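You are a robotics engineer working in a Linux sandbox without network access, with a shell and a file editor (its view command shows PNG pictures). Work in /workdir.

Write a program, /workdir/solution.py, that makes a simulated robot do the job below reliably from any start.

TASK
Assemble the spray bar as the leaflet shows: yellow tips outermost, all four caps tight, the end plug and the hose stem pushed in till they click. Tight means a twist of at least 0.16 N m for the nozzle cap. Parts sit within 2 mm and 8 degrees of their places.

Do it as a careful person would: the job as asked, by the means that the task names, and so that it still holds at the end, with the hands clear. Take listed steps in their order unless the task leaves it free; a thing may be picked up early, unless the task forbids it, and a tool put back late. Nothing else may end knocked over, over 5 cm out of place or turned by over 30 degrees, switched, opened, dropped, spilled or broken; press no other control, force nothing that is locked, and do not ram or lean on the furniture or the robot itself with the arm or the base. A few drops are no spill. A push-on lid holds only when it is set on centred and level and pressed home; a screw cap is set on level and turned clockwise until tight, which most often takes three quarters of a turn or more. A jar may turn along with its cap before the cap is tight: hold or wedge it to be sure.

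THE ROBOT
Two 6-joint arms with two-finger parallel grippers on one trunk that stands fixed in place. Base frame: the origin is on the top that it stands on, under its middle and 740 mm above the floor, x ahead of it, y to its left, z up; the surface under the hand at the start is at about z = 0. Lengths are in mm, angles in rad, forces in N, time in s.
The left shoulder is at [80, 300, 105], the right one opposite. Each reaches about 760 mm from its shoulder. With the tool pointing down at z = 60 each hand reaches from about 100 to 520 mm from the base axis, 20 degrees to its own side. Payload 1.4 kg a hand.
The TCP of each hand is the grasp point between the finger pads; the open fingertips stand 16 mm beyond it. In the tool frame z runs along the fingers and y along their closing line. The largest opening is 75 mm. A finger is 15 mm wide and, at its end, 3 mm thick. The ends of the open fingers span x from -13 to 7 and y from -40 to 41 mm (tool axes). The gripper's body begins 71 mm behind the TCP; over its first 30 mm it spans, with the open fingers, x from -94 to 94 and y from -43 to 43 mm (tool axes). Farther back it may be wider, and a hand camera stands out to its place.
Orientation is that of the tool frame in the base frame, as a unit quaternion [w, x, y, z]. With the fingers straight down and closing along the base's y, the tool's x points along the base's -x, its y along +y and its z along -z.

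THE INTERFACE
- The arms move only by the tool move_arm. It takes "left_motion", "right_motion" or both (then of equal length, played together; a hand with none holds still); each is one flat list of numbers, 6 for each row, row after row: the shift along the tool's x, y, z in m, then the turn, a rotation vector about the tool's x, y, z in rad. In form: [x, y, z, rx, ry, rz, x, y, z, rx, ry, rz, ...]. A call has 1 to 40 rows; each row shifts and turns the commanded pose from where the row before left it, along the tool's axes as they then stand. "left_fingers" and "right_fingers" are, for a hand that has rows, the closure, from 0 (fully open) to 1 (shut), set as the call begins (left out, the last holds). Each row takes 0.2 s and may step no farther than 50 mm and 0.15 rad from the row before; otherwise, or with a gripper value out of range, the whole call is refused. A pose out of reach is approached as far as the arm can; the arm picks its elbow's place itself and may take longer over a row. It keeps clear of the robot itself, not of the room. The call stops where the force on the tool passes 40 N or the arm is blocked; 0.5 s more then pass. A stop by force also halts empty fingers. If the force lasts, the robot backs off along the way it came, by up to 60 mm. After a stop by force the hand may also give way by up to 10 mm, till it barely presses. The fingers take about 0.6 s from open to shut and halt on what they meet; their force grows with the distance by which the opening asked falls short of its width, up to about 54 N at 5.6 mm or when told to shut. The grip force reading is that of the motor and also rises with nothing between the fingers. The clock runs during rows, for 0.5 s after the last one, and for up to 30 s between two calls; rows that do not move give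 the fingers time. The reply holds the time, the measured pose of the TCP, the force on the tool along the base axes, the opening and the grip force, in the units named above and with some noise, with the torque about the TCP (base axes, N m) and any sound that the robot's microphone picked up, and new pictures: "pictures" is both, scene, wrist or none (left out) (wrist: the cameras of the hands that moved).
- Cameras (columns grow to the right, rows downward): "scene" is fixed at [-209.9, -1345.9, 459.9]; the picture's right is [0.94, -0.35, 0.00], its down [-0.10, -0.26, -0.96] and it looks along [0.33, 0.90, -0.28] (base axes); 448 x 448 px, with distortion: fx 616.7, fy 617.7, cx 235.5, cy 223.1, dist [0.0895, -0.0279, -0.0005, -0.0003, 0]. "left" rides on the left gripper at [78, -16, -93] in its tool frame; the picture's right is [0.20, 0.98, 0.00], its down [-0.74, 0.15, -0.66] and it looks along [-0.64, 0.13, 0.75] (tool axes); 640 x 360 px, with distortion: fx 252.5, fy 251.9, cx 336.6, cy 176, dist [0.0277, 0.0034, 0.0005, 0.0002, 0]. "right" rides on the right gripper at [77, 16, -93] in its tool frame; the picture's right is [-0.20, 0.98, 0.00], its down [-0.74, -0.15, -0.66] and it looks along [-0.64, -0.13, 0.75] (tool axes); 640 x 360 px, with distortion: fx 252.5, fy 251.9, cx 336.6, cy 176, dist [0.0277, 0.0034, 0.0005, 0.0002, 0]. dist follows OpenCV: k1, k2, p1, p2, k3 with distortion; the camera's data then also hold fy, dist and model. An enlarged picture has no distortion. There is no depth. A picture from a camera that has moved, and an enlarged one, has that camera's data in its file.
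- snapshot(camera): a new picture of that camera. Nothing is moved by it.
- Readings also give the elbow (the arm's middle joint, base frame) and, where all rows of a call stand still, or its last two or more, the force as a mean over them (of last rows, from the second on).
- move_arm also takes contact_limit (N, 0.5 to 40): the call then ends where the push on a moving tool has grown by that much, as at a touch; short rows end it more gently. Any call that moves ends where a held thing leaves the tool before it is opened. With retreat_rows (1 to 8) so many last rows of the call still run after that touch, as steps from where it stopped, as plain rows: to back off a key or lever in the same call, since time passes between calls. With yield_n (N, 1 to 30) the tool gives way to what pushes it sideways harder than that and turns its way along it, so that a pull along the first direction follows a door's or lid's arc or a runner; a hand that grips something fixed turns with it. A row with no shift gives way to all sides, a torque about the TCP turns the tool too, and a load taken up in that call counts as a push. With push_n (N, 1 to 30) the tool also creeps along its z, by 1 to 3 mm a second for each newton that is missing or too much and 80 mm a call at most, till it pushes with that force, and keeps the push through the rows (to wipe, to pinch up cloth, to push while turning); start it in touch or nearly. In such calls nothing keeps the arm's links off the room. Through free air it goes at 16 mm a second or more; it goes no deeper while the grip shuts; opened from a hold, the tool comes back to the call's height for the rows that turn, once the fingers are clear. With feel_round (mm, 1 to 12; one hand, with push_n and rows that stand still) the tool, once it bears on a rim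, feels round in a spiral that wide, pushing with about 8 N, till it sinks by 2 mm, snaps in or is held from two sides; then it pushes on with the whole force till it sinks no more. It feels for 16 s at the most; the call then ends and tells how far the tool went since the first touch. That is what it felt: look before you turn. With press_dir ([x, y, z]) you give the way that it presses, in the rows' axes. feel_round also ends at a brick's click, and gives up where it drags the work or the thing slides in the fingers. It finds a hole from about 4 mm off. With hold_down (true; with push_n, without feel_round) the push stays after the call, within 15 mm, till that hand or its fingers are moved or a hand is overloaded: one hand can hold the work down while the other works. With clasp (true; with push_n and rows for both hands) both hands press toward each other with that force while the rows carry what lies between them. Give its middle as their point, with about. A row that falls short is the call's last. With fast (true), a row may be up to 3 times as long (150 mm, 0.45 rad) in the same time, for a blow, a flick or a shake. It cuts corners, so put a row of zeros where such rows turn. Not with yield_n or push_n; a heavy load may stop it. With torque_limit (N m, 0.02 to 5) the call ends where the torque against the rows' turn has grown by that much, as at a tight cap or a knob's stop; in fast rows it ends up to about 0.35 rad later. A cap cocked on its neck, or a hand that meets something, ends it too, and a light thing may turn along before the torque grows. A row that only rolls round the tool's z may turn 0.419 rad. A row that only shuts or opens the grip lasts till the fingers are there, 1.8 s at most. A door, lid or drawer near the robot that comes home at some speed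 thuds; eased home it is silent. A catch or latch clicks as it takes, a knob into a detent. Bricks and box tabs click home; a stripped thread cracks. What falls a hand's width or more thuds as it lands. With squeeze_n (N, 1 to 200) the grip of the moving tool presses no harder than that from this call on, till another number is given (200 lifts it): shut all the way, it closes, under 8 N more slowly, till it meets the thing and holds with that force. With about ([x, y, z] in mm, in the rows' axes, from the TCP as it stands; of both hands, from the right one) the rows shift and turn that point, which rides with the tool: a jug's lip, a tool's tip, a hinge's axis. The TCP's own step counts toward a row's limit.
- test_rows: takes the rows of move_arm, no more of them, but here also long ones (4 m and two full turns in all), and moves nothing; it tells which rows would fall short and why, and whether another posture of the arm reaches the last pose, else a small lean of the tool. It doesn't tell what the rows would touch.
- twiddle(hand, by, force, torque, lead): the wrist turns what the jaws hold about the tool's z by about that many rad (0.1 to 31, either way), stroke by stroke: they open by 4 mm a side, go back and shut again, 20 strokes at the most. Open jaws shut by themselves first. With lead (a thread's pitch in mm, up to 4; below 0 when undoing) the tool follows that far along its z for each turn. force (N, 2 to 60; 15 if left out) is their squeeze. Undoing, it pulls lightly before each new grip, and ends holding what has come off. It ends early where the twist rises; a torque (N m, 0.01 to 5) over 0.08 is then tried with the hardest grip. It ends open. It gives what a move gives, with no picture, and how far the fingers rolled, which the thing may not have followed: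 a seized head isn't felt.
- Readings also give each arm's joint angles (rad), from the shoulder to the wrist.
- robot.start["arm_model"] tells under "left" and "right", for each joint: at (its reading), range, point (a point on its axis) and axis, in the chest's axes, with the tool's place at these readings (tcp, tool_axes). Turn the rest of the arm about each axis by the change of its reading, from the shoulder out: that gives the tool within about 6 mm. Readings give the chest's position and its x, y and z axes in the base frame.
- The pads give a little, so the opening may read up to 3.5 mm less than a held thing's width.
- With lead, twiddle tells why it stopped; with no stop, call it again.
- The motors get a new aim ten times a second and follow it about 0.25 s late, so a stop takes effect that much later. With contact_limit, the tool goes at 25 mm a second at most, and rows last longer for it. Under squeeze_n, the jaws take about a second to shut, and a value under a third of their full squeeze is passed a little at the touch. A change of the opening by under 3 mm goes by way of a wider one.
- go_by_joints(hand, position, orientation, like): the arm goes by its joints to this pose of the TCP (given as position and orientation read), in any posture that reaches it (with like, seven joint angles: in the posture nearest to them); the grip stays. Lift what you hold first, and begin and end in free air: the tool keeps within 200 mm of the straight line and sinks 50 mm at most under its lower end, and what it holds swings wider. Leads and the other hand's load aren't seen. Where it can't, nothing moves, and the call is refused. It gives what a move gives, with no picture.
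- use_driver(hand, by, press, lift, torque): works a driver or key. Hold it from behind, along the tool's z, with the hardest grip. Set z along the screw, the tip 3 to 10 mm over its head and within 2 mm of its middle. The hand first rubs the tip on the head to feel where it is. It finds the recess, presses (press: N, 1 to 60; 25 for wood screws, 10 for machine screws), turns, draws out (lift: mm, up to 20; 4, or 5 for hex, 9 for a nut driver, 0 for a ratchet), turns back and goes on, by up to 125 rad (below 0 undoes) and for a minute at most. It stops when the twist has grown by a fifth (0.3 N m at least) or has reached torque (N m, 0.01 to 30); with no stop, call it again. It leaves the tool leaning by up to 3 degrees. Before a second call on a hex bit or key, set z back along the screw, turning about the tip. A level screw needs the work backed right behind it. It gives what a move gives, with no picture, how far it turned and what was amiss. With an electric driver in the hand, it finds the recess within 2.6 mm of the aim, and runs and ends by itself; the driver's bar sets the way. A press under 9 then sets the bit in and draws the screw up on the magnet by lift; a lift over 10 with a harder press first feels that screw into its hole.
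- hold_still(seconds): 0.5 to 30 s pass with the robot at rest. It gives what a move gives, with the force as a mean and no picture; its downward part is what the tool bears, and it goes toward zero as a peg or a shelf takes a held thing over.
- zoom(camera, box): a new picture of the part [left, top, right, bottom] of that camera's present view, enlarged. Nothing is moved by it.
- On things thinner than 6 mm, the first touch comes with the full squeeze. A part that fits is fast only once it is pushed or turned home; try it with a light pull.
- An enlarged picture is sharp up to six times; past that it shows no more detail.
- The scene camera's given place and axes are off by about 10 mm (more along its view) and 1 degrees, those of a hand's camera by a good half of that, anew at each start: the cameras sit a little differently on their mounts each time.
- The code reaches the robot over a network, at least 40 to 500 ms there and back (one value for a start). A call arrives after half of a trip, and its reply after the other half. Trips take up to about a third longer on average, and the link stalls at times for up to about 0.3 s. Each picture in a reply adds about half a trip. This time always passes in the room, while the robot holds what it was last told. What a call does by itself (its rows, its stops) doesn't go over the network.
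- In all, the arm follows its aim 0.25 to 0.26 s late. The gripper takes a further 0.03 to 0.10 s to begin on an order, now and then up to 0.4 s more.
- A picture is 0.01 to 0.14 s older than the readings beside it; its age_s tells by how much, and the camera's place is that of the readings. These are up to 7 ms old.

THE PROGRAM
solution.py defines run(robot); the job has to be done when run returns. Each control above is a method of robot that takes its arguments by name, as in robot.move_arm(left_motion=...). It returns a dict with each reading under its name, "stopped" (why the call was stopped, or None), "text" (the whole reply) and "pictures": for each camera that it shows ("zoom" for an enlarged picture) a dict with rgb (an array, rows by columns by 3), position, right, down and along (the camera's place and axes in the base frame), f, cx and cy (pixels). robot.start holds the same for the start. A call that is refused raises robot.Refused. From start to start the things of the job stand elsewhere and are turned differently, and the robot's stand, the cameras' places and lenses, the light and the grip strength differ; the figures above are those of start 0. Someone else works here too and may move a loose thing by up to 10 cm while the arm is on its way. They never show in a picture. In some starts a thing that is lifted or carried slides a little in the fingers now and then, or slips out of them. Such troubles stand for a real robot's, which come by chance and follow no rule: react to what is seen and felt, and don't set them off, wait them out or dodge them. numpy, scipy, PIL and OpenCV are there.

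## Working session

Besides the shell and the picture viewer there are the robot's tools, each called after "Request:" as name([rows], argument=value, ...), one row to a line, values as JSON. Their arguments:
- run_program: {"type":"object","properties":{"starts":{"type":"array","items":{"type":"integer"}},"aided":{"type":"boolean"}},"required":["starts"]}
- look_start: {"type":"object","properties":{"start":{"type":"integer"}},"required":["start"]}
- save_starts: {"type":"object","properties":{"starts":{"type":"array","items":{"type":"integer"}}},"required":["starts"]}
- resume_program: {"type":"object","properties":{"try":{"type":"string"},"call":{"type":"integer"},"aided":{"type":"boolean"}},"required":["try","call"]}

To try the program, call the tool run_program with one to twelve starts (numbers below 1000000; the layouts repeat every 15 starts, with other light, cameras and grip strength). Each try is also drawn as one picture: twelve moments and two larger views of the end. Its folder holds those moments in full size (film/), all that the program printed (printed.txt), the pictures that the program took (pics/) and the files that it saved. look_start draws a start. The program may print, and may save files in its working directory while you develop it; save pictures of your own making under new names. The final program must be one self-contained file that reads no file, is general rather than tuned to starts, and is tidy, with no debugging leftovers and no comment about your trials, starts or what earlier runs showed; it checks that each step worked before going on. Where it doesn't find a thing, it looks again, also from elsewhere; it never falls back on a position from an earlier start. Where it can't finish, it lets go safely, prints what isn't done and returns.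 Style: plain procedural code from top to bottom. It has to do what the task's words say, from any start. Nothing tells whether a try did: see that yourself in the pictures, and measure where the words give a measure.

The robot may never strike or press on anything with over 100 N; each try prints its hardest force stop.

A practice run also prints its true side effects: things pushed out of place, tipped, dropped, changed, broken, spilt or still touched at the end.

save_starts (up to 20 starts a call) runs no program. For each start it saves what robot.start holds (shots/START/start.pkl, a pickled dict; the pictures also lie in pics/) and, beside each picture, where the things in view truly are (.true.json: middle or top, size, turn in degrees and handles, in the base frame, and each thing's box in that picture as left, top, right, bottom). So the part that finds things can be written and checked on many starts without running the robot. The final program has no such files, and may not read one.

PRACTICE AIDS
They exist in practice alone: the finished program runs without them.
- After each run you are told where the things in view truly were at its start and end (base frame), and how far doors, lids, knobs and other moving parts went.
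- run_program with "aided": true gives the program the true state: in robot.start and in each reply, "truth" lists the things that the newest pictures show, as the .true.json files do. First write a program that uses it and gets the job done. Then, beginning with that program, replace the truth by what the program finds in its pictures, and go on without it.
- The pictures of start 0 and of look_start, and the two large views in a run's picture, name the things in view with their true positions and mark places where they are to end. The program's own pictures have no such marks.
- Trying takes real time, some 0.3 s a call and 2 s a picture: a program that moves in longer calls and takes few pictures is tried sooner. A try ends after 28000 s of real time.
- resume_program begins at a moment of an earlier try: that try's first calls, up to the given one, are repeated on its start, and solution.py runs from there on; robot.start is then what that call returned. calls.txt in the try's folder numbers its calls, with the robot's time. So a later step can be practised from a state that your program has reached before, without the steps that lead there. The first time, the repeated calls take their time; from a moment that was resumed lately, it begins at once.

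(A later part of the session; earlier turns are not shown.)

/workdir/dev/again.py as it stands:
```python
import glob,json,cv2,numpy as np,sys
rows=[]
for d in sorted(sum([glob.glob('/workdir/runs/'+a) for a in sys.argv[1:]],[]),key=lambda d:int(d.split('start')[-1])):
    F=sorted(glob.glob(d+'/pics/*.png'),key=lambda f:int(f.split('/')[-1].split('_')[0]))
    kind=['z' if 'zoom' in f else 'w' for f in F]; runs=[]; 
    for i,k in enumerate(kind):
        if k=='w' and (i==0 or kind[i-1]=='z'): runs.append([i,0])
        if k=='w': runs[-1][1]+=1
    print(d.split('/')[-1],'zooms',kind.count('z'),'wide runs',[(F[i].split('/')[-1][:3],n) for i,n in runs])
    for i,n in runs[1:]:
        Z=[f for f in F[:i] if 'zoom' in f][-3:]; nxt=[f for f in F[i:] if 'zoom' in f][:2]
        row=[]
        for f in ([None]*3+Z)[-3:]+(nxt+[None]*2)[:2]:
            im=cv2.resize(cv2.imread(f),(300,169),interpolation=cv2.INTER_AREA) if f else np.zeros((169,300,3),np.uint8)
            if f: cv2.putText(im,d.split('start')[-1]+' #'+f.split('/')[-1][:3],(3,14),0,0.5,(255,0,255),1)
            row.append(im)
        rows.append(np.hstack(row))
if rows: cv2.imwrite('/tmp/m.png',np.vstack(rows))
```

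View /tmp/ends_a.png

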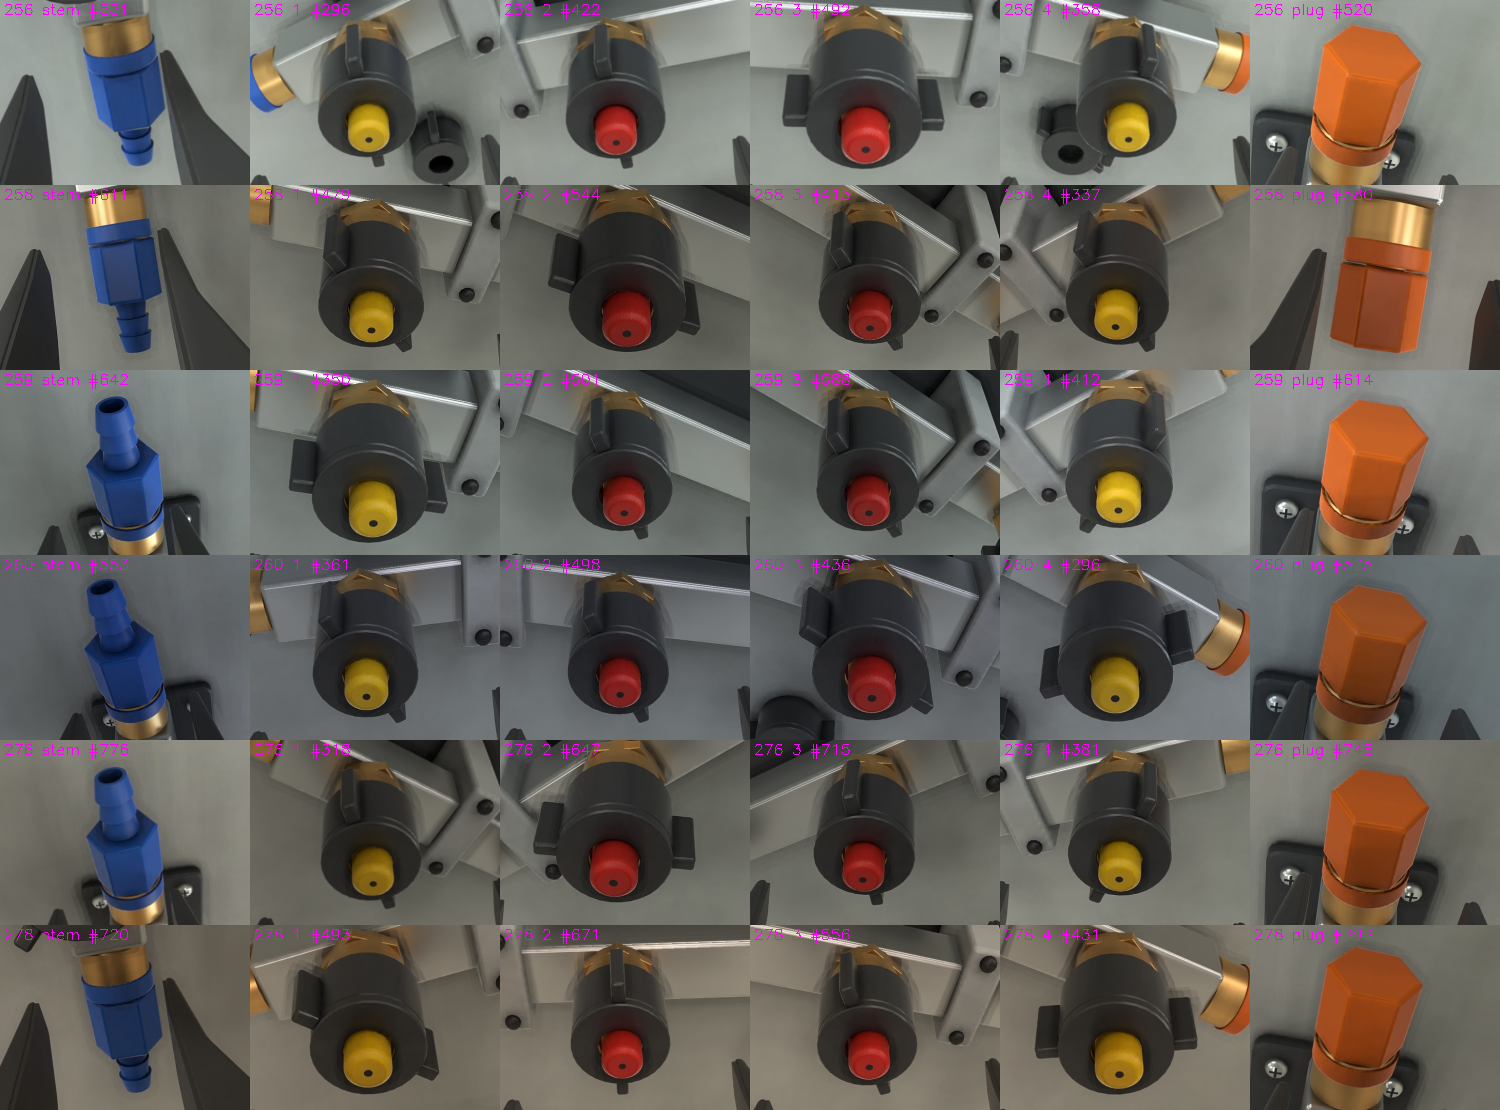

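View /tmp/ends_b.png

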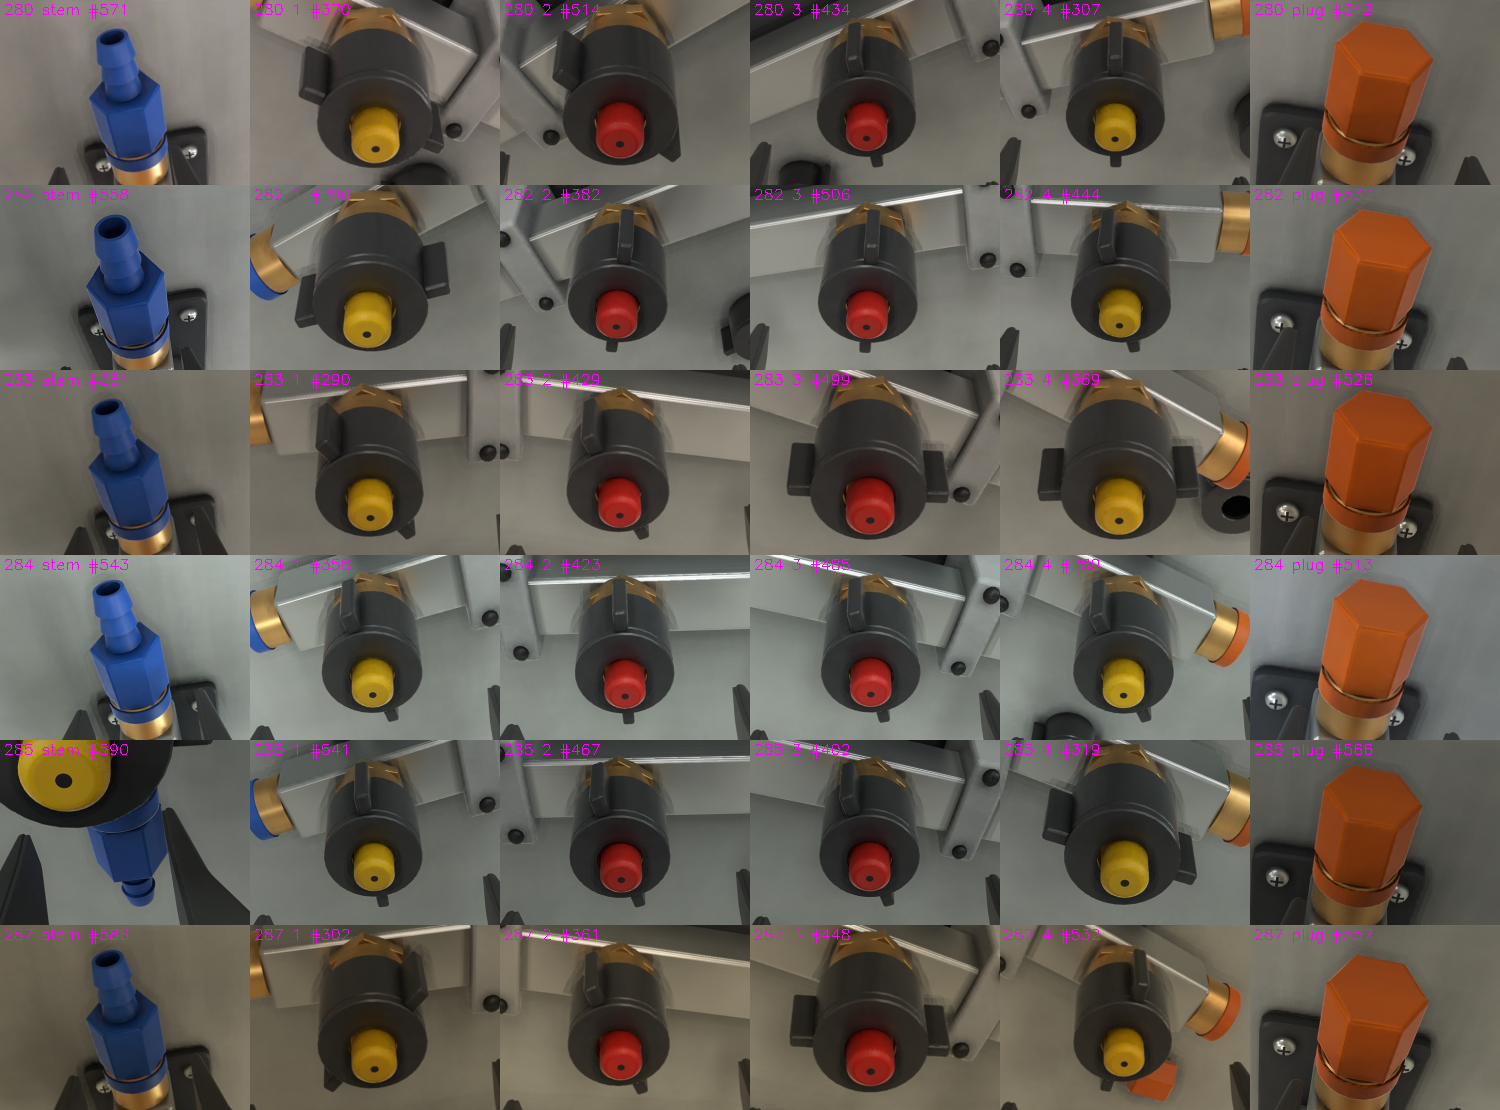

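View /tmp/again.png

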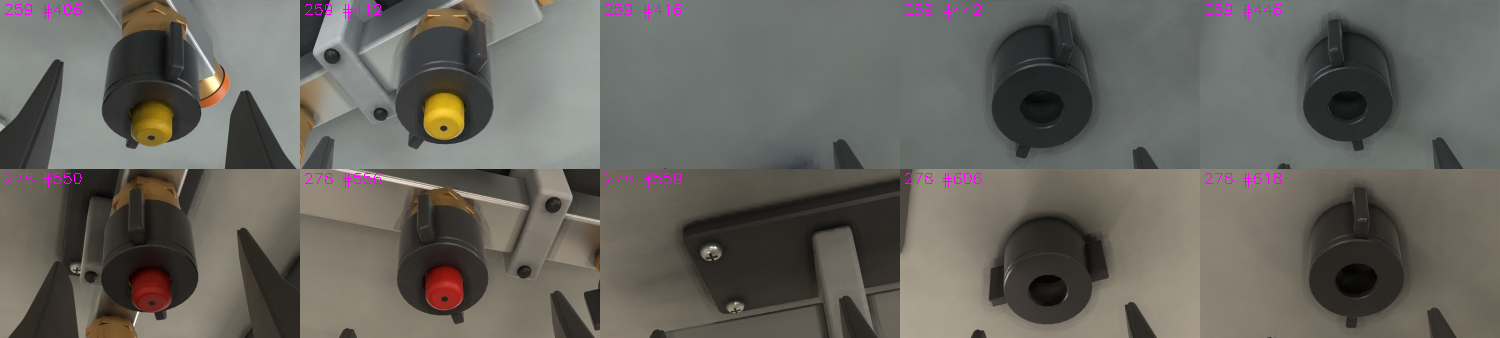

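View /tmp/m.png

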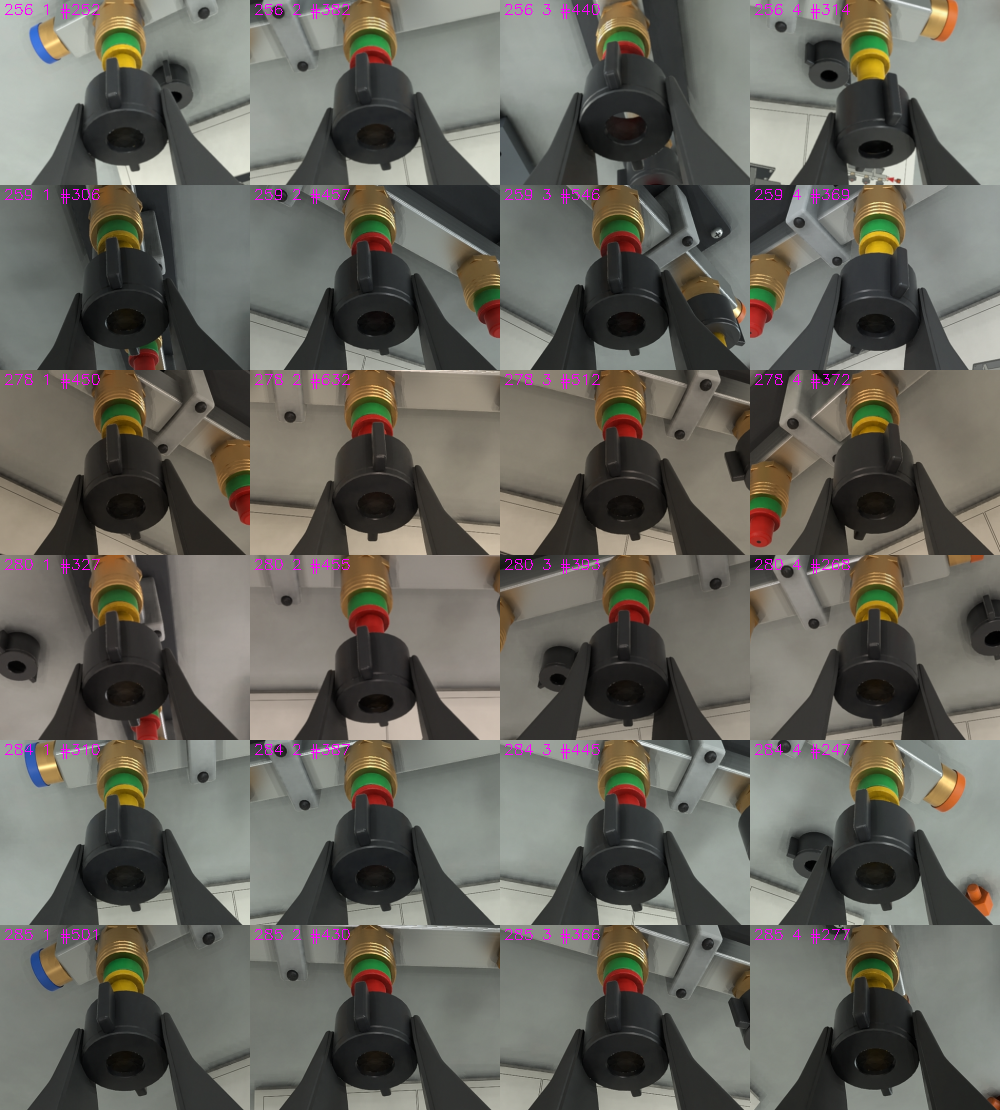

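Request:
run_program(starts=[272,273,274,275,277,279,281,286,292,294,296,302])

```text
start 272: the program ran to its end; ended at 1153 s after 513 calls; force stops 0; side effects: none; picture: runs/077_start272/film.png
truly, at the start (base frame, mm): tip filter middle [286.0, 68.0, 15.0], turned 149.0 degrees; spray tip middle [338.0, -462.0, 11.0], turned 30.0 degrees; tip filter middle [167.0, -126.0, 15.0], turned 161.0 degrees; spray tip middle [151.0, -210.0, 11.0], turned -129.0 degrees; tip filter middle [368.0, 144.0, 15.0], turned -34.0 degrees; spray tip middle [138.0, -254.0, 11.0], turned -58.0 degrees; tip filter middle [270.0, -250.0, 15.0], turned -134.0 degrees; spray tip middle [280.0, -86.0, 11.0], turned -69.0 degrees; nozzle cap middle [275.0, -142.0, 11.0], turned 82.0 degrees; nozzle cap middle [101.0, -502.0, 11.0], turned -12.0 degrees; nozzle cap middle [269.0, -342.0, 11.0], turned 139.0 degrees; end plug middle [403.0, 8.0, 10.0], turned -105.0 degrees; hose stem middle [332.0, -389.0, 10.0], turned 118.0 degrees; spray bar leaflet middle [566.0, -284.0, 133.0], turned -86.0 degrees
truly, at the end (base frame, mm): tip filter middle [340.0, -121.0, 69.0], turned 150.0 degrees; tip filter middle [340.0, -199.0, 69.0], turned 12.0 degrees; tip filter middle [340.0, -43.0, 69.0], turned -49.0 degrees; spray tip middle [340.0, -43.0, 89.0], turned 97.0 degrees; nozzle cap middle [340.0, -121.0, 79.0], turned -152.0 degrees; nozzle cap middle [340.0, -43.0, 79.0], turned 91.0 degrees; nozzle cap middle [340.0, -277.0, 79.0], turned 61.0 degrees; end plug middle [340.0, 10.0, 40.0], turned 180.0 degrees; hose stem middle [340.0, -339.0, 40.0], turned 179.0 degrees; blue ring nut middle [320.0, -840.0, 9.0], turned -90.0 degrees;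 clear strainer dome middle [230.0, -860.0, 29.0], turned -90.0 degrees; clogged screen middle [410.0, -840.0, 25.0], turned -90.0 degrees; spray bar leaflet middle [566.0, -284.0, 133.0], turned -86.0 degrees
The spray bar is assembled.

start 273: the program ran to its end; ended at 1252 s after 553 calls; force stops 0; side effects: none; picture: runs/077_start273/film.png
truly, at the start (base frame, mm): tip filter middle [307.0, 187.0, 15.0], turned -111.0 degrees; spray tip middle [155.0, 0.0, 11.0], turned 143.0 degrees; tip filter middle [366.0, 112.0, 15.0], turned -59.0 degrees; spray tip middle [277.0, -343.0, 11.0], turned 54.0 degrees; tip filter middle [434.0, -47.0, 15.0], turned -170.0 degrees; spray tip middle [417.0, -137.0, 11.0], turned -57.0 degrees; tip filter middle [7.0, 184.0, 15.0], turned 146.0 degrees; nozzle cap middle [399.0, 166.0, 11.0], turned 71.0 degrees; nozzle cap middle [149.0, 138.0, 11.0], turned 148.0 degrees; nozzle cap middle [423.0, -244.0, 11.0], turned -74.0 degrees; nozzle cap middle [282.0, -52.0, 11.0], turned -47.0 degrees; end plug middle [305.0, 105.0, 10.0], turned -119.0 degrees; hose stem middle [323.0, -269.0, 10.0], turned 178.0 degrees; spray bar leaflet middle [589.0, -100.0, 133.0], turned -90.0 degrees
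truly, at the end (base frame, mm): tip filter middle [340.0, 57.0, 69.0], turned -66.0 degrees; spray tip middle [340.0, 57.0, 89.0], turned -67.0 degrees; tip filter middle [340.0, -99.0, 69.0], turned 14.0 degrees; spray tip middle [340.0, -98.0, 89.0], turned 37.0 degrees; tip filter middle [340.0, -177.0, 69.0], turned 145.0 degrees; spray tip middle [340.0, -21.0, 89.0], turned 4.0 degrees; tip filter middle [340.0, -21.0, 69.0], turned -170.0 degrees; spray tip middle [340.0, -177.0, 89.0], turned -40.0 degrees; nozzle cap middle [340.0, 57.0, 79.0], turned 119.0 degrees; nozzle cap middle [340.0, -21.0, 79.0], turned 32.0 degrees; nozzle cap middle [340.0, -177.0, 79.0], turned 75.0 degrees; nozzle cap middle [340.0, -99.0, 79.0], turned 75.0 degrees; end plug middle [340.0, 110.0, 40.0], turned 179.0 degrees; hose stem middle [340.0, -239.0, 40.0], turned 0.0 degrees; clear strainer dome middle [230.0, -760.0, 29.0], turned -90.0 degrees; blue ring nut middle [320.0, -740.0, 9.0], turned -90.0 degrees
The spray bar is assembled.

start 274: the program ran to its end; ended at 1032 s after 559 calls; force stops 0; side effects: none; picture: runs/077_start274/film.png
truly, at the start (base frame, mm): tip filter middle [31.0, 142.0, 15.0], turned 98.0 degrees; spray tip middle [305.0, -327.0, 11.0], turned -24.0 degrees; tip filter middle [182.0, 211.0, 15.0], turned -135.0 degrees; spray tip middle [377.0, -441.0, 11.0], turned -117.0 degrees; tip filter middle [457.0, -209.0, 15.0], turned 18.0 degrees; spray tip middle [449.0, -25.0, 11.0], turned -124.0 degrees; tip filter middle [81.0, -152.0, 15.0], turned 41.0 degrees; spray tip middle [404.0, -28.0, 11.0], turned -78.0 degrees; nozzle cap middle [253.0, 241.0, 11.0], turned 157.0 degrees; nozzle cap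 middle [103.0, -65.0, 11.0], turned -102.0 degrees; nozzle cap middle [247.0, -432.0, 11.0], turned -81.0 degrees; nozzle cap middle [383.0, -297.0, 11.0], turned -55.0 degrees; end plug middle [382.0, 258.0, 10.0], turned -97.0 degrees; hose stem middle [434.0, -331.0, 10.0], turned 142.0 degrees; spray bar leaflet middle [595.0, -92.0, 133.0], turned -87.0 degrees
truly, at the end (base frame, mm): tip filter middle [340.0, -21.0, 69.0], turned -158.0 degrees; spray tip middle [340.0, -177.0, 89.0], turned 22.0 degrees; tip filter middle [340.0, 57.0, 69.0], turned 167.0 degrees; spray tip middle [340.0, -99.0, 89.0], turned 63.0 degrees; tip filter middle [340.0, -177.0, 69.0], turned -56.0 degrees; spray tip middle [340.0, -21.0, 89.0], turned 147.0 degrees; spray tip middle [340.0, 57.0, 89.0], turned -146.0 degrees; nozzle cap middle [340.0, 57.0, 79.0], turned 135.0 degrees; nozzle cap middle [340.0, -21.0, 79.0], turned -165.0 degrees; nozzle cap middle [340.0, -177.0, 79.0], turned 46.0 degrees; nozzle cap middle [340.0, -99.0, 79.0], turned -89.0 degrees; end plug middle [340.0, 110.0, 40.0], turned 180.0 degrees; hose stem middle [340.0, -239.0, 40.0], turned 178.0 degrees; clear strainer dome middle [230.0, -760.0, 29.0], turned -90.0 degrees; blue ring nut middle [320.0, -740.0, 9.0], turned -90.0 degrees; clogged screen middle [410.0, -740.0, 25.0], turned -90.0 degrees
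The spray bar is assembled.

start 275: the program ran to its end; ended at 1024 s after 487 calls; force stops 0; side effects: none; picture: runs/077_start275/film.png
truly, at the start (base frame, mm): tip filter middle [283.0, -178.0, 15.0], turned 16.0 degrees; spray tip middle [466.0, -374.0, 11.0], turned 168.0 degrees; tip filter middle [301.0, 173.0, 15.0], turned -90.0 degrees; tip filter middle [142.0, 15.0, 15.0], turned -43.0 degrees; spray tip middle [75.0, -456.0, 11.0], turned 68.0 degrees; tip filter middle [160.0, -29.0, 15.0], turned 101.0 degrees; spray tip middle [421.0, -500.0, 11.0], turned -72.0 degrees; nozzle cap middle [234.0, 248.0, 11.0], turned -126.0 degrees; nozzle cap middle [452.0, -49.0, 11.0], turned 178.0 degrees; nozzle cap middle [379.0, -430.0, 11.0], turned -93.0 degrees; nozzle cap middle [440.0, -126.0, 11.0], turned 109.0 degrees; end plug middle [464.0, 121.0, 10.0], turned -116.0 degrees; hose stem middle [290.0, -477.0, 10.0], turned 118.0 degrees; spray bar leaflet middle [606.0, -246.0, 133.0], turned -88.0 degrees
truly, at the end (base frame, mm): tip filter middle [340.0, -277.0, 69.0], turned -119.0 degrees; spray tip middle [340.0, -43.0, 89.0], turned -162.0 degrees; tip filter middle [340.0, -43.0, 69.0], turned -104.0 degrees; spray tip middle [340.0, -121.0, 89.0], turned -180.0 degrees; tip filter middle [340.0, -121.0, 69.0], turned -117.0 degrees; spray tip middle [340.0, -199.0, 89.0], turned -126.0 degrees; tip filter middle [340.0, -199.0, 69.0], turned -50.0 degrees; spray tip middle [340.0, -277.0, 89.0], turned -86.0 degrees; nozzle cap middle [340.0, -43.0, 79.0], turned 139.0 degrees; nozzle cap middle [340.0, -121.0, 79.0], turned -119.0 degrees; nozzle cap middle [340.0, -277.0, 79.0], turned 15.0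 degrees; nozzle cap middle [340.0, -199.0, 79.0], turned -165.0 degrees; end plug middle [340.0, 10.0, 40.0], turned 173.0 degrees; hose stem middle [340.0, -339.0, 40.0], turned 180.0 degrees; clear strainer dome middle [230.0, -860.0, 29.0], turned -90.0 degrees; clogged screen middle [410.0, -840.0, 25.0], turned -90.0 degrees
The spray bar is assembled.

start 277: the program ran to its end; ended at 1037 s after 541 calls; force stops 0; side effects: none; picture: runs/077_start277/film.png
truly, at the start (base frame, mm): tip filter middle [463.0, -80.0, 15.0], turned -7.0 degrees; spray tip middle [430.0, -232.0, 11.0], turned 43.0 degrees; tip filter middle [274.0, -59.0, 15.0], turned -130.0 degrees; spray tip middle [248.0, 107.0, 11.0], turned 116.0 degrees; tip filter middle [127.0, -110.0, 15.0], turned -11.0 degrees; spray tip middle [293.0, -123.0, 11.0], turned -55.0 degrees; tip filter middle [122.0, 49.0, 15.0], turned -163.0 degrees; spray tip middle [61.0, -151.0, 11.0], turned 108.0 degrees; nozzle cap middle [462.0, 285.0, 11.0], turned -74.0 degrees; nozzle cap middle [163.0, -37.0, 11.0], turned 130.0 degrees; nozzle cap middle [510.0, -412.0, 11.0], turned 69.0 degrees; end plug middle [242.0, 258.0, 10.0], turned -88.0 degrees; hose stem middle [510.0, -279.0, 10.0], turned 162.0 degrees; spray bar leaflet middle [610.0, -17.0, 133.0], turned -92.0 degrees
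truly, at the end (base frame, mm): tip filter middle [340.0, -21.0, 69.0], turned -38.0 degrees; spray tip middle [340.0, -177.0, 89.0], turned -151.0 degrees; tip filter middle [340.0, -177.0, 69.0], turned 155.0 degrees; spray tip middle [340.0, -21.0, 89.0], turned -138.0 degrees; tip filter middle [340.0, -99.0, 69.0], turned -25.0 degrees; spray tip middle [340.0, -99.0, 89.0], turned 65.0 degrees; tip filter middle [340.0, 57.0, 69.0], turned -133.0 degrees; spray tip middle [340.0, 57.0, 89.0], turned 33.0 degrees; nozzle cap middle [340.0, 57.0, 79.0], turned -76.0 degrees; nozzle cap middle [340.0, -21.0, 79.0], turned 80.0 degrees; nozzle cap middle [340.0, -99.0, 79.0], turned 91.0 degrees; nozzle cap middle [340.0, -177.0, 79.0], turned -61.0 degrees; end plug middle [340.0, 110.0, 40.0], turned 180.0 degrees; hose stem middle [340.0, -239.0, 40.0], turned 0.0 degrees; clear strainer dome middle [230.0, -760.0, 29.0], turned -90.0 degrees; blue ring nut middle [320.0, -740.0, 9.0], turned -90.0 degrees
The spray bar is assembled.

start 279: the program ran to its end; ended at 1112 s after 553 calls; force stops 0; side effects: none; picture: runs/077_start279/film.png
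truly, at the start (base frame, mm): tip filter middle [296.0, 340.0, 15.0], turned 38.0 degrees; spray tip middle [311.0, -222.0, 11.0], turned -155.0 degrees; tip filter middle [278.0, 49.0, 15.0], turned -75.0 degrees; spray tip middle [291.0, 114.0, 11.0], turned 89.0 degrees; spray tip middle [129.0, -377.0, 11.0], turned 17.0 degrees; tip filter middle [417.0, 165.0, 15.0], turned 38.0 degrees; spray tip middle [379.0, -335.0, 11.0], turned -128.0 degrees; nozzle cap middle [395.0, 112.0, 11.0], turned 81.0 degrees; nozzle cap middle [158.0, -452.0, 11.0], turned 18.0 degrees; end plug middle [303.0, 192.0, 10.0], turned -124.0 degrees; hose stem middle [360.0, -251.0, 10.0], turned 119.0 degrees; spray bar leaflet middle [595.0, 48.0, 133.0], turned -87.0 degrees
truly, at the end (base frame, mm): spray tip middle [340.0, 57.0, 89.0], turned -109.0 degrees; tip filter middle [340.0, -99.0, 69.0], turned 160.0 degrees; spray tip middle [340.0, -21.0, 89.0], turned 118.0 degrees; tip filter middle [340.0, -177.0, 69.0], turned 16.0 degrees; spray tip middle [340.0, -99.0, 89.0], turned 43.0 degrees; nozzle cap middle [340.0, 57.0, 79.0], turned -59.0 degrees; nozzle cap middle [340.0, -21.0, 79.0], turned 166.0 degrees; nozzle cap middle [340.0, -177.0, 79.0], turned -109.0 degrees; nozzle cap middle [340.0, -99.0, 79.0], turned -169.0 degrees; end plug middle [340.0, 110.0, 40.0], turned 180.0 degrees; hose stem middle [340.0, -239.0, 40.0], turned 0.0 degrees; clear strainer dome middle [230.0, -760.0, 29.0], turned -90.0 degrees; blue ring nut middle [320.0, -740.0, 9.0], turned -90.0 degrees; clogged screen middle [410.0, -740.0, 25.0], turned -90.0 degrees
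The spray bar is assembled.

start 281: the program ran to its end; ended at 1063 s after 514 calls; force stops 0; side effects: none; picture: runs/077_start281/film.png
truly, at the start (base frame, mm): tip filter middle [39.0, 583.0, 15.0], turned 95.0 degrees; spray tip middle [237.0, 65.0, 11.0], turned 36.0 degrees; tip filter middle [270.0, 361.0, 15.0], turned -118.0 degrees; spray tip middle [164.0, 0.0, 11.0], turned -44.0 degrees; tip filter middle [291.0, 150.0, 15.0], turned -106.0 degrees; nozzle cap middle [96.0, 631.0, 11.0], turned -12.0 degrees; nozzle cap middle [347.0, 529.0, 11.0], turned -127.0 degrees; nozzle cap middle [67.0, 110.0, 11.0], turned -45.0 degrees; nozzle cap middle [450.0, 34.0, 11.0], turned -67.0 degrees; end plug middle [458.0, 631.0, 10.0], turned -116.0 degrees; hose stem middle [365.0, 76.0, 10.0], turned 146.0 degrees; clogged screen middle [410.0, -340.0, 25.0], turned -90.0 degrees; blue ring nut middle [320.0, -340.0, 9.0], turned -90.0 degrees; spray bar leaflet middle [580.0, 347.0, 133.0], turned -80.0 degrees; clear strainer dome middle [230.0, -360.0, 29.0], turned -90.0 degrees; strainer leaflet middle [599.0, -490.0, 133.0], turned -90.0 degrees
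truly, at the end (base frame, mm): spray tip middle [340.0, 379.0, 89.0], turned 66.0 degrees; spray tip middle [340.0, 301.0, 89.0], turned 1.0 degrees; tip filter middle [340.0, 223.0, 69.0], turned 15.0 degrees; spray tip middle [340.0, 224.0, 89.0], turned -142.0 degrees; nozzle cap middle [340.0, 379.0, 79.0], turned -59.0 degrees; nozzle cap middle [340.0, 301.0, 79.0], turned 0.0 degrees; nozzle cap middle [340.0, 223.0, 79.0], turned -15.0 degrees; hose stem middle [340.0, 161.0, 40.0], turned 179.0 degrees; clean screen middle [230.0, -630.0, 25.0], turned -90.0 degrees; clear strainer dome middle [230.0, -360.0, 29.0], turned -90.0 degrees; blue ring nut middle [320.0, -340.0, 9.0], turned -90.0 degrees; red scrap tray middle [370.0, -690.0, 18.0], turned -90.0 degrees; clogged screen middle [410.0, -340.0, 25.0], turned -90.0 degrees; strainer leaflet middle [599.0, -490.0, 133.0], turned -90.0 degrees; spray bar leaflet middle [580.0, 347.0, 133.0], turned -80.0 degrees
The spray bar is assembled.

start 286: the program ran to its end; ended at 1160 s after 522 calls; force stops 0; side effects: none; picture: runs/077_start286/film.png
truly, at the start (base frame, mm): tip filter middle [73.0, 42.0, 15.0], turned 158.0 degrees; spray tip middle [197.0, -638.0, 11.0], turned 121.0 degrees; tip filter middle [148.0, -98.0, 15.0], turned 42.0 degrees; spray tip middle [119.0, -432.0, 11.0], turned 53.0 degrees; tip filter middle [167.0, -220.0, 15.0], turned 161.0 degrees; spray tip middle [435.0, -458.0, 11.0], turned -99.0 degrees; tip filter middle [137.0, 26.0, 15.0], turned 61.0 degrees; spray tip middle [148.0, -379.0, 11.0], turned 140.0 degrees; nozzle cap middle [264.0, -109.0, 11.0], turned 123.0 degrees; nozzle cap middle [420.0, -145.0, 11.0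], turned -117.0 degrees; nozzle cap middle [433.0, -379.0, 11.0], turned -11.0 degrees; nozzle cap middle [396.0, -509.0, 11.0], turned 155.0 degrees; end plug middle [334.0, -21.0, 10.0], turned -111.0 degrees; hose stem middle [309.0, -577.0, 10.0], turned 139.0 degrees; spray bar leaflet middle [582.0, -248.0, 133.0], turned -88.0 degrees
truly, at the end (base frame, mm): spray tip middle [340.0, -377.0, 89.0], turned 166.0 degrees; tip filter middle [340.0, -299.0, 69.0], turned 26.0 degrees; spray tip middle [340.0, -221.0, 89.0], turned -113.0 degrees; spray tip middle [340.0, -299.0, 89.0], turned -114.0 degrees; tip filter middle [340.0, -221.0, 69.0], turned 131.0 degrees; spray tip middle [340.0, -143.0, 89.0], turned 155.0 degrees; nozzle cap middle [340.0, -143.0, 79.0], turned 179.0 degrees; nozzle cap middle [340.0, -221.0, 79.0], turned -58.0 degrees; nozzle cap middle [340.0, -299.0, 79.0], turned 1.0 degrees; nozzle cap middle [340.0, -377.0, 79.0], turned 165.0 degrees; end plug middle [340.0, -90.0, 40.0], turned 180.0 degrees; hose stem middle [340.0, -439.0, 40.0], turned 1.0 degrees; spray bar leaflet middle [582.0, -248.0, 133.0], turned -88.0 degrees
The spray bar is assembled.

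start 292: the program ran to its end; ended at 1025 s after 525 calls; force stops 0; side effects: none; picture: runs/077_start292/film.png
truly, at the start (base frame, mm): tip filter middle [463.0, -80.0, 15.0], turned -7.0 degrees; spray tip middle [430.0, -232.0, 11.0], turned 43.0 degrees; tip filter middle [274.0, -59.0, 15.0], turned -130.0 degrees; spray tip middle [248.0, 107.0, 11.0], turned 116.0 degrees; tip filter middle [127.0, -110.0, 15.0], turned -11.0 degrees; spray tip middle [293.0, -123.0, 11.0], turned -55.0 degrees; tip filter middle [122.0, 49.0, 15.0], turned -163.0 degrees; spray tip middle [61.0, -151.0, 11.0], turned 108.0 degrees; nozzle cap middle [462.0, 285.0, 11.0], turned -74.0 degrees; nozzle cap middle [163.0, -37.0, 11.0], turned 130.0 degrees; nozzle cap middle [281.0, -378.0, 11.0], turned -95.0 degrees; nozzle cap middle [510.0, -412.0, 11.0], turned 69.0 degrees; end plug middle [242.0, 258.0, 10.0], turned -88.0 degrees; hose stem middle [510.0, -279.0, 10.0], turned 162.0 degrees; spray bar leaflet middle [610.0, -17.0, 133.0], turned -92.0 degrees
truly, at the end (base frame, mm): tip filter middle [340.0, -21.0, 69.0], turned -39.0 degrees; spray tip middle [340.0, -177.0, 89.0], turned -166.0 degrees; tip filter middle [340.0, -177.0, 69.0], turned 137.0 degrees; spray tip middle [340.0, -21.0, 89.0], turned -139.0 degrees; tip filter middle [340.0, -99.0, 69.0], turned -12.0 degrees; spray tip middle [340.0, -99.0, 89.0], turned 80.0 degrees; tip filter middle [340.0, 57.0, 69.0], turned -132.0 degrees; spray tip middle [340.0, 58.0, 89.0], turned 34.0 degrees; nozzle cap middle [340.0, 57.0, 79.0], turned -121.0 degrees; nozzle cap middle [340.0, -21.0, 79.0], turned 121.0 degrees; nozzle cap middle [340.0, -99.0,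 79.0], turned 105.0 degrees; nozzle cap middle [340.0, -177.0, 79.0], turned 76.0 degrees; end plug middle [340.0, 110.0, 40.0], turned 4.0 degrees; hose stem middle [340.0, -239.0, 40.0], turned 180.0 degrees; clear strainer dome middle [230.0, -760.0, 29.0], turned -90.0 degrees; blue ring nut middle [320.0, -740.0, 9.0], turned -90.0 degrees
The spray bar is assembled.

start 294: the program ran to its end; ended at 1331 s after 576 calls; force stops 0; side effects: none; picture: runs/077_start294/film.png
truly, at the start (base frame, mm): tip filter middle [296.0, 340.0, 15.0], turned 38.0 degrees; spray tip middle [311.0, -222.0, 11.0], turned -155.0 degrees; tip filter middle [278.0, 49.0, 15.0], turned -75.0 degrees; spray tip middle [291.0, 114.0, 11.0], turned 89.0 degrees; tip filter middle [117.0, -112.0, 15.0], turned 105.0 degrees; spray tip middle [129.0, -377.0, 11.0], turned 17.0 degrees; tip filter middle [417.0, 165.0, 15.0], turned 38.0 degrees; spray tip middle [379.0, -335.0, 11.0], turned -128.0 degrees; nozzle cap middle [216.0, 242.0, 11.0], turned 22.0 degrees; nozzle cap middle [395.0, 112.0, 11.0], turned 81.0 degrees; nozzle cap middle [158.0, -452.0, 11.0], turned 18.0 degrees; nozzle cap middle [115.0, -39.0, 11.0], turned -108.0 degrees; end plug middle [303.0, 192.0, 10.0], turned -124.0 degrees; hose stem middle [360.0, -251.0, 10.0], turned 119.0 degrees; spray bar leaflet middle [595.0, 48.0, 133.0], turned -87.0 degrees
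truly, at the end (base frame, mm): tip filter middle [340.0, 57.0, 69.0], turned -21.0 degrees; spray tip middle [340.0, 57.0, 89.0], turned -80.0 degrees; tip filter middle [340.0, -99.0, 69.0], turned 147.0 degrees; spray tip middle [340.0, -21.0, 89.0], turned 58.0 degrees; tip filter middle [340.0, -21.0, 69.0], turned 99.0 degrees; spray tip middle [340.0, -177.0, 89.0], turned -8.0 degrees; nozzle cap middle [340.0, 57.0, 79.0], turned -58.0 degrees; nozzle cap middle [340.0, -177.0, 79.0], turned -88.0 degrees; nozzle cap middle [340.0, -99.0, 79.0], turned -172.0 degrees; end plug middle [340.0, 110.0, 40.0], turned 180.0 degrees; hose stem middle [340.0, -239.0, 40.0], turned 0.0 degrees; clear strainer dome middle [230.0, -760.0, 29.0], turned -90.0 degrees; blue ring nut middle [320.0, -740.0, 9.0], turned -90.0 degrees; clogged screen middle [410.0, -740.0, 25.0], turned -90.0 degrees
The spray bar is assembled.

start 296: the program ran to its end; ended at 1129 s after 500 calls; force stops 0; side effects: none; picture: runs/077_start296/film.png
truly, at the start (base frame, mm): tip filter middle [272.0, 323.0, 15.0], turned 14.0 degrees; spray tip middle [146.0, 304.0, 11.0], turned 169.0 degrees; tip filter middle [39.0, 583.0, 15.0], turned 95.0 degrees; spray tip middle [237.0, 65.0, 11.0], turned 36.0 degrees; tip filter middle [270.0, 361.0, 15.0], turned -118.0 degrees; spray tip middle [164.0, 0.0, 11.0], turned -44.0 degrees; tip filter middle [291.0, 150.0, 15.0], turned -106.0 degrees; spray tip middle [255.0, 258.0, 11.0], turned -157.0 degrees; nozzle cap middle [96.0, 631.0, 11.0], turned -12.0 degrees; nozzle cap middle [347.0, 529.0, 11.0], turned -127.0 degrees; nozzle cap middle [67.0, 110.0, 11.0], turned -45.0 degrees; nozzle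 cap middle [450.0, 34.0, 11.0], turned -67.0 degrees; end plug middle [458.0, 631.0, 10.0], turned -116.0 degrees; hose stem middle [365.0, 76.0, 10.0], turned 146.0 degrees; clogged screen middle [410.0, -340.0, 25.0], turned -90.0 degrees; blue ring nut middle [320.0, -340.0, 9.0], turned -90.0 degrees
truly, at the end (base frame, mm): spray tip middle [340.0, 379.0, 89.0], turned 156.0 degrees; spray tip middle [340.0, 302.0, 89.0], turned 31.0 degrees; tip filter middle [340.0, 223.0, 69.0], turned -17.0 degrees; spray tip middle [340.0, 223.0, 89.0], turned -143.0 degrees; nozzle cap middle [340.0, 457.0, 79.0], turned -131.0 degrees; nozzle cap middle [340.0, 379.0, 79.0], turned -60.0 degrees; nozzle cap middle [340.0, 301.0, 79.0], turned 59.0 degrees; nozzle cap middle [340.0, 223.0, 79.0], turned -30.0 degrees; end plug middle [340.0, 510.0, 40.0], turned 0.0 degrees; hose stem middle [340.0, 161.0, 40.0], turned 178.0 degrees; clean screen middle [230.0, -630.0, 25.0], turned -90.0 degrees; clear strainer dome middle [230.0, -360.0, 29.0], turned -90.0 degrees; blue ring nut middle [320.0, -340.0, 9.0], turned -90.0 degrees; red scrap tray middle [370.0, -690.0, 18.0], turned -90.0 degrees; clogged screen middle [410.0, -340.0, 25.0], turned -90.0 degrees; strainer leaflet middle [599.0, -490.0, 133.0], turned -90.0 degrees
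The spray bar is assembled.

start 302: the program ran to its end; ended at 1367 s after 639 calls; force stops 0; side effects: none; picture: runs/077_start302/film.png
truly, at the start (base frame, mm): tip filter middle [286.0, 68.0, 15.0], turned 149.0 degrees; spray tip middle [338.0, -462.0, 11.0], turned 30.0 degrees; tip filter middle [167.0, -126.0, 15.0], turned 161.0 degrees; spray tip middle [151.0, -210.0, 11.0], turned -129.0 degrees; tip filter middle [368.0, 144.0, 15.0], turned -34.0 degrees; spray tip middle [280.0, -86.0, 11.0], turned -69.0 degrees; nozzle cap middle [71.0, -137.0, 11.0], turned -46.0 degrees; nozzle cap middle [275.0, -142.0, 11.0], turned 82.0 degrees; nozzle cap middle [101.0, -502.0, 11.0], turned -12.0 degrees; nozzle cap middle [269.0, -342.0, 11.0], turned 139.0 degrees; end plug middle [403.0, 8.0, 10.0], turned -105.0 degrees; hose stem middle [332.0, -389.0, 10.0], turned 118.0 degrees; spray bar leaflet middle [566.0, -284.0, 133.0], turned -86.0 degrees
truly, at the end (base frame, mm): tip filter middle [340.0, -121.0, 69.0], turned 55.0 degrees; spray tip middle [339.0, -277.0, 89.0], turned 180.0 degrees; tip filter middle [340.0, -199.0, 69.0], turned 27.0 degrees; spray tip middle [340.0, -121.0, 89.0], turned -53.0 degrees; tip filter middle [340.0, -43.0, 69.0], turned -48.0 degrees; spray tip middle [340.0, -199.0, 89.0], turned -132.0 degrees; spray tip middle [340.0, -42.0, 89.0], turned 97.0 degrees; nozzle cap middle [340.0, -121.0, 79.0], turned -154.0 degrees; nozzle cap middle [340.0, -43.0, 79.0], turned 105.0 degrees; nozzle cap middle [340.0, -277.0, 79.0], turned 83.0 degrees; nozzle cap middle [340.0, -199.0, 79.0], turned -126.0 degrees; end plug middle [340.0, 10.0, 40.0], turned 180.0 degrees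; hose stem middle [340.0, -339.0, 40.0], turned 3.0 degrees; blue ring nut middle [320.0, -840.0, 9.0], turned -90.0 degrees; clear strainer dome middle [230.0, -860.0, 29.0], turned -90.0 degrees; clogged screen middle [410.0, -840.0, 25.0], turned -90.0 degrees
The spray bar is assembled.
```

```bash
cd /workdir && python dev/ends.py '077*start27*' && cp /tmp/m.png /tmp/ends_a.png && python dev/ends.py '077*start28*' '077*start29*' '077*start30*' && cp /tmp/m.png /tmp/ends_b.png && python dev/again.py '077*' && cp /tmp/m.png /tmp/again.png && python dev/filters.py 077_start272 077_start274 077_start279 077_start281 077_start286 077_start294 077_start296 077_start302; cmp solution.py /tmp/final_v7.py && echo final; grep -nE "DEV|truth|open\(|pickle" solution.py; grep -n "torque" solution.py
```

```text
077_start272 zooms 128 wide runs [('000', 39)]
077_start273 zooms 146 wide runs [('000', 39)]
077_start274 zooms 136 wide runs [('000', 39)]
077_start275 zooms 128 wide runs [('000', 39)]
077_start277 zooms 145 wide runs [('000', 39)]
077_start279 zooms 138 wide runs [('000', 39)]
077_start281 zooms 138 wide runs [('000', 39)]
077_start286 zooms 135 wide runs [('000', 39), ('074', 36)]
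077_start292 zooms 136 wide runs [('000', 39)]
077_start294 zooms 138 wide runs [('000', 39), ('196', 36)]
077_start296 zooms 131 wide runs [('000', 39)]
077_start302 zooms 156 wide runs [('000', 39), ('064', 36)]
final
432:    """A point on each joint's axis, the axes, and the torque that gravity puts on each joint (N m)."""
439:    torque = [lines[j] @ np.cross(weights[k:] @ (centres[k:] - points[j]), -UP) / 1000
441:    return points, lines, np.array(torque)
458:    points, lines, torque = joint_lines(hand, q)
463:    shift[:, SAG], spin[:, SAG] = shift[:, 1:6] * torque[1:], spin[:, 1:6] * torque[1:]
1868:    torque = np.cross(lines, tcp + axes @ job['held'][hand]['in hand'][0] - points) @ way * force / 1000
1869:    lead = np.clip(q + torque / STIFFNESS, JOINT_LOW + 0.02, JOINT_HIGH - 0.02)
2007:        reply = turn_round(job, hand, cap, (position - UP, axes), -HALF, HOLD['cap'][1], torque_limit=CAP_TWIST)
2008:        resisted = 'torque' in (reply['stopped'] or '')
```

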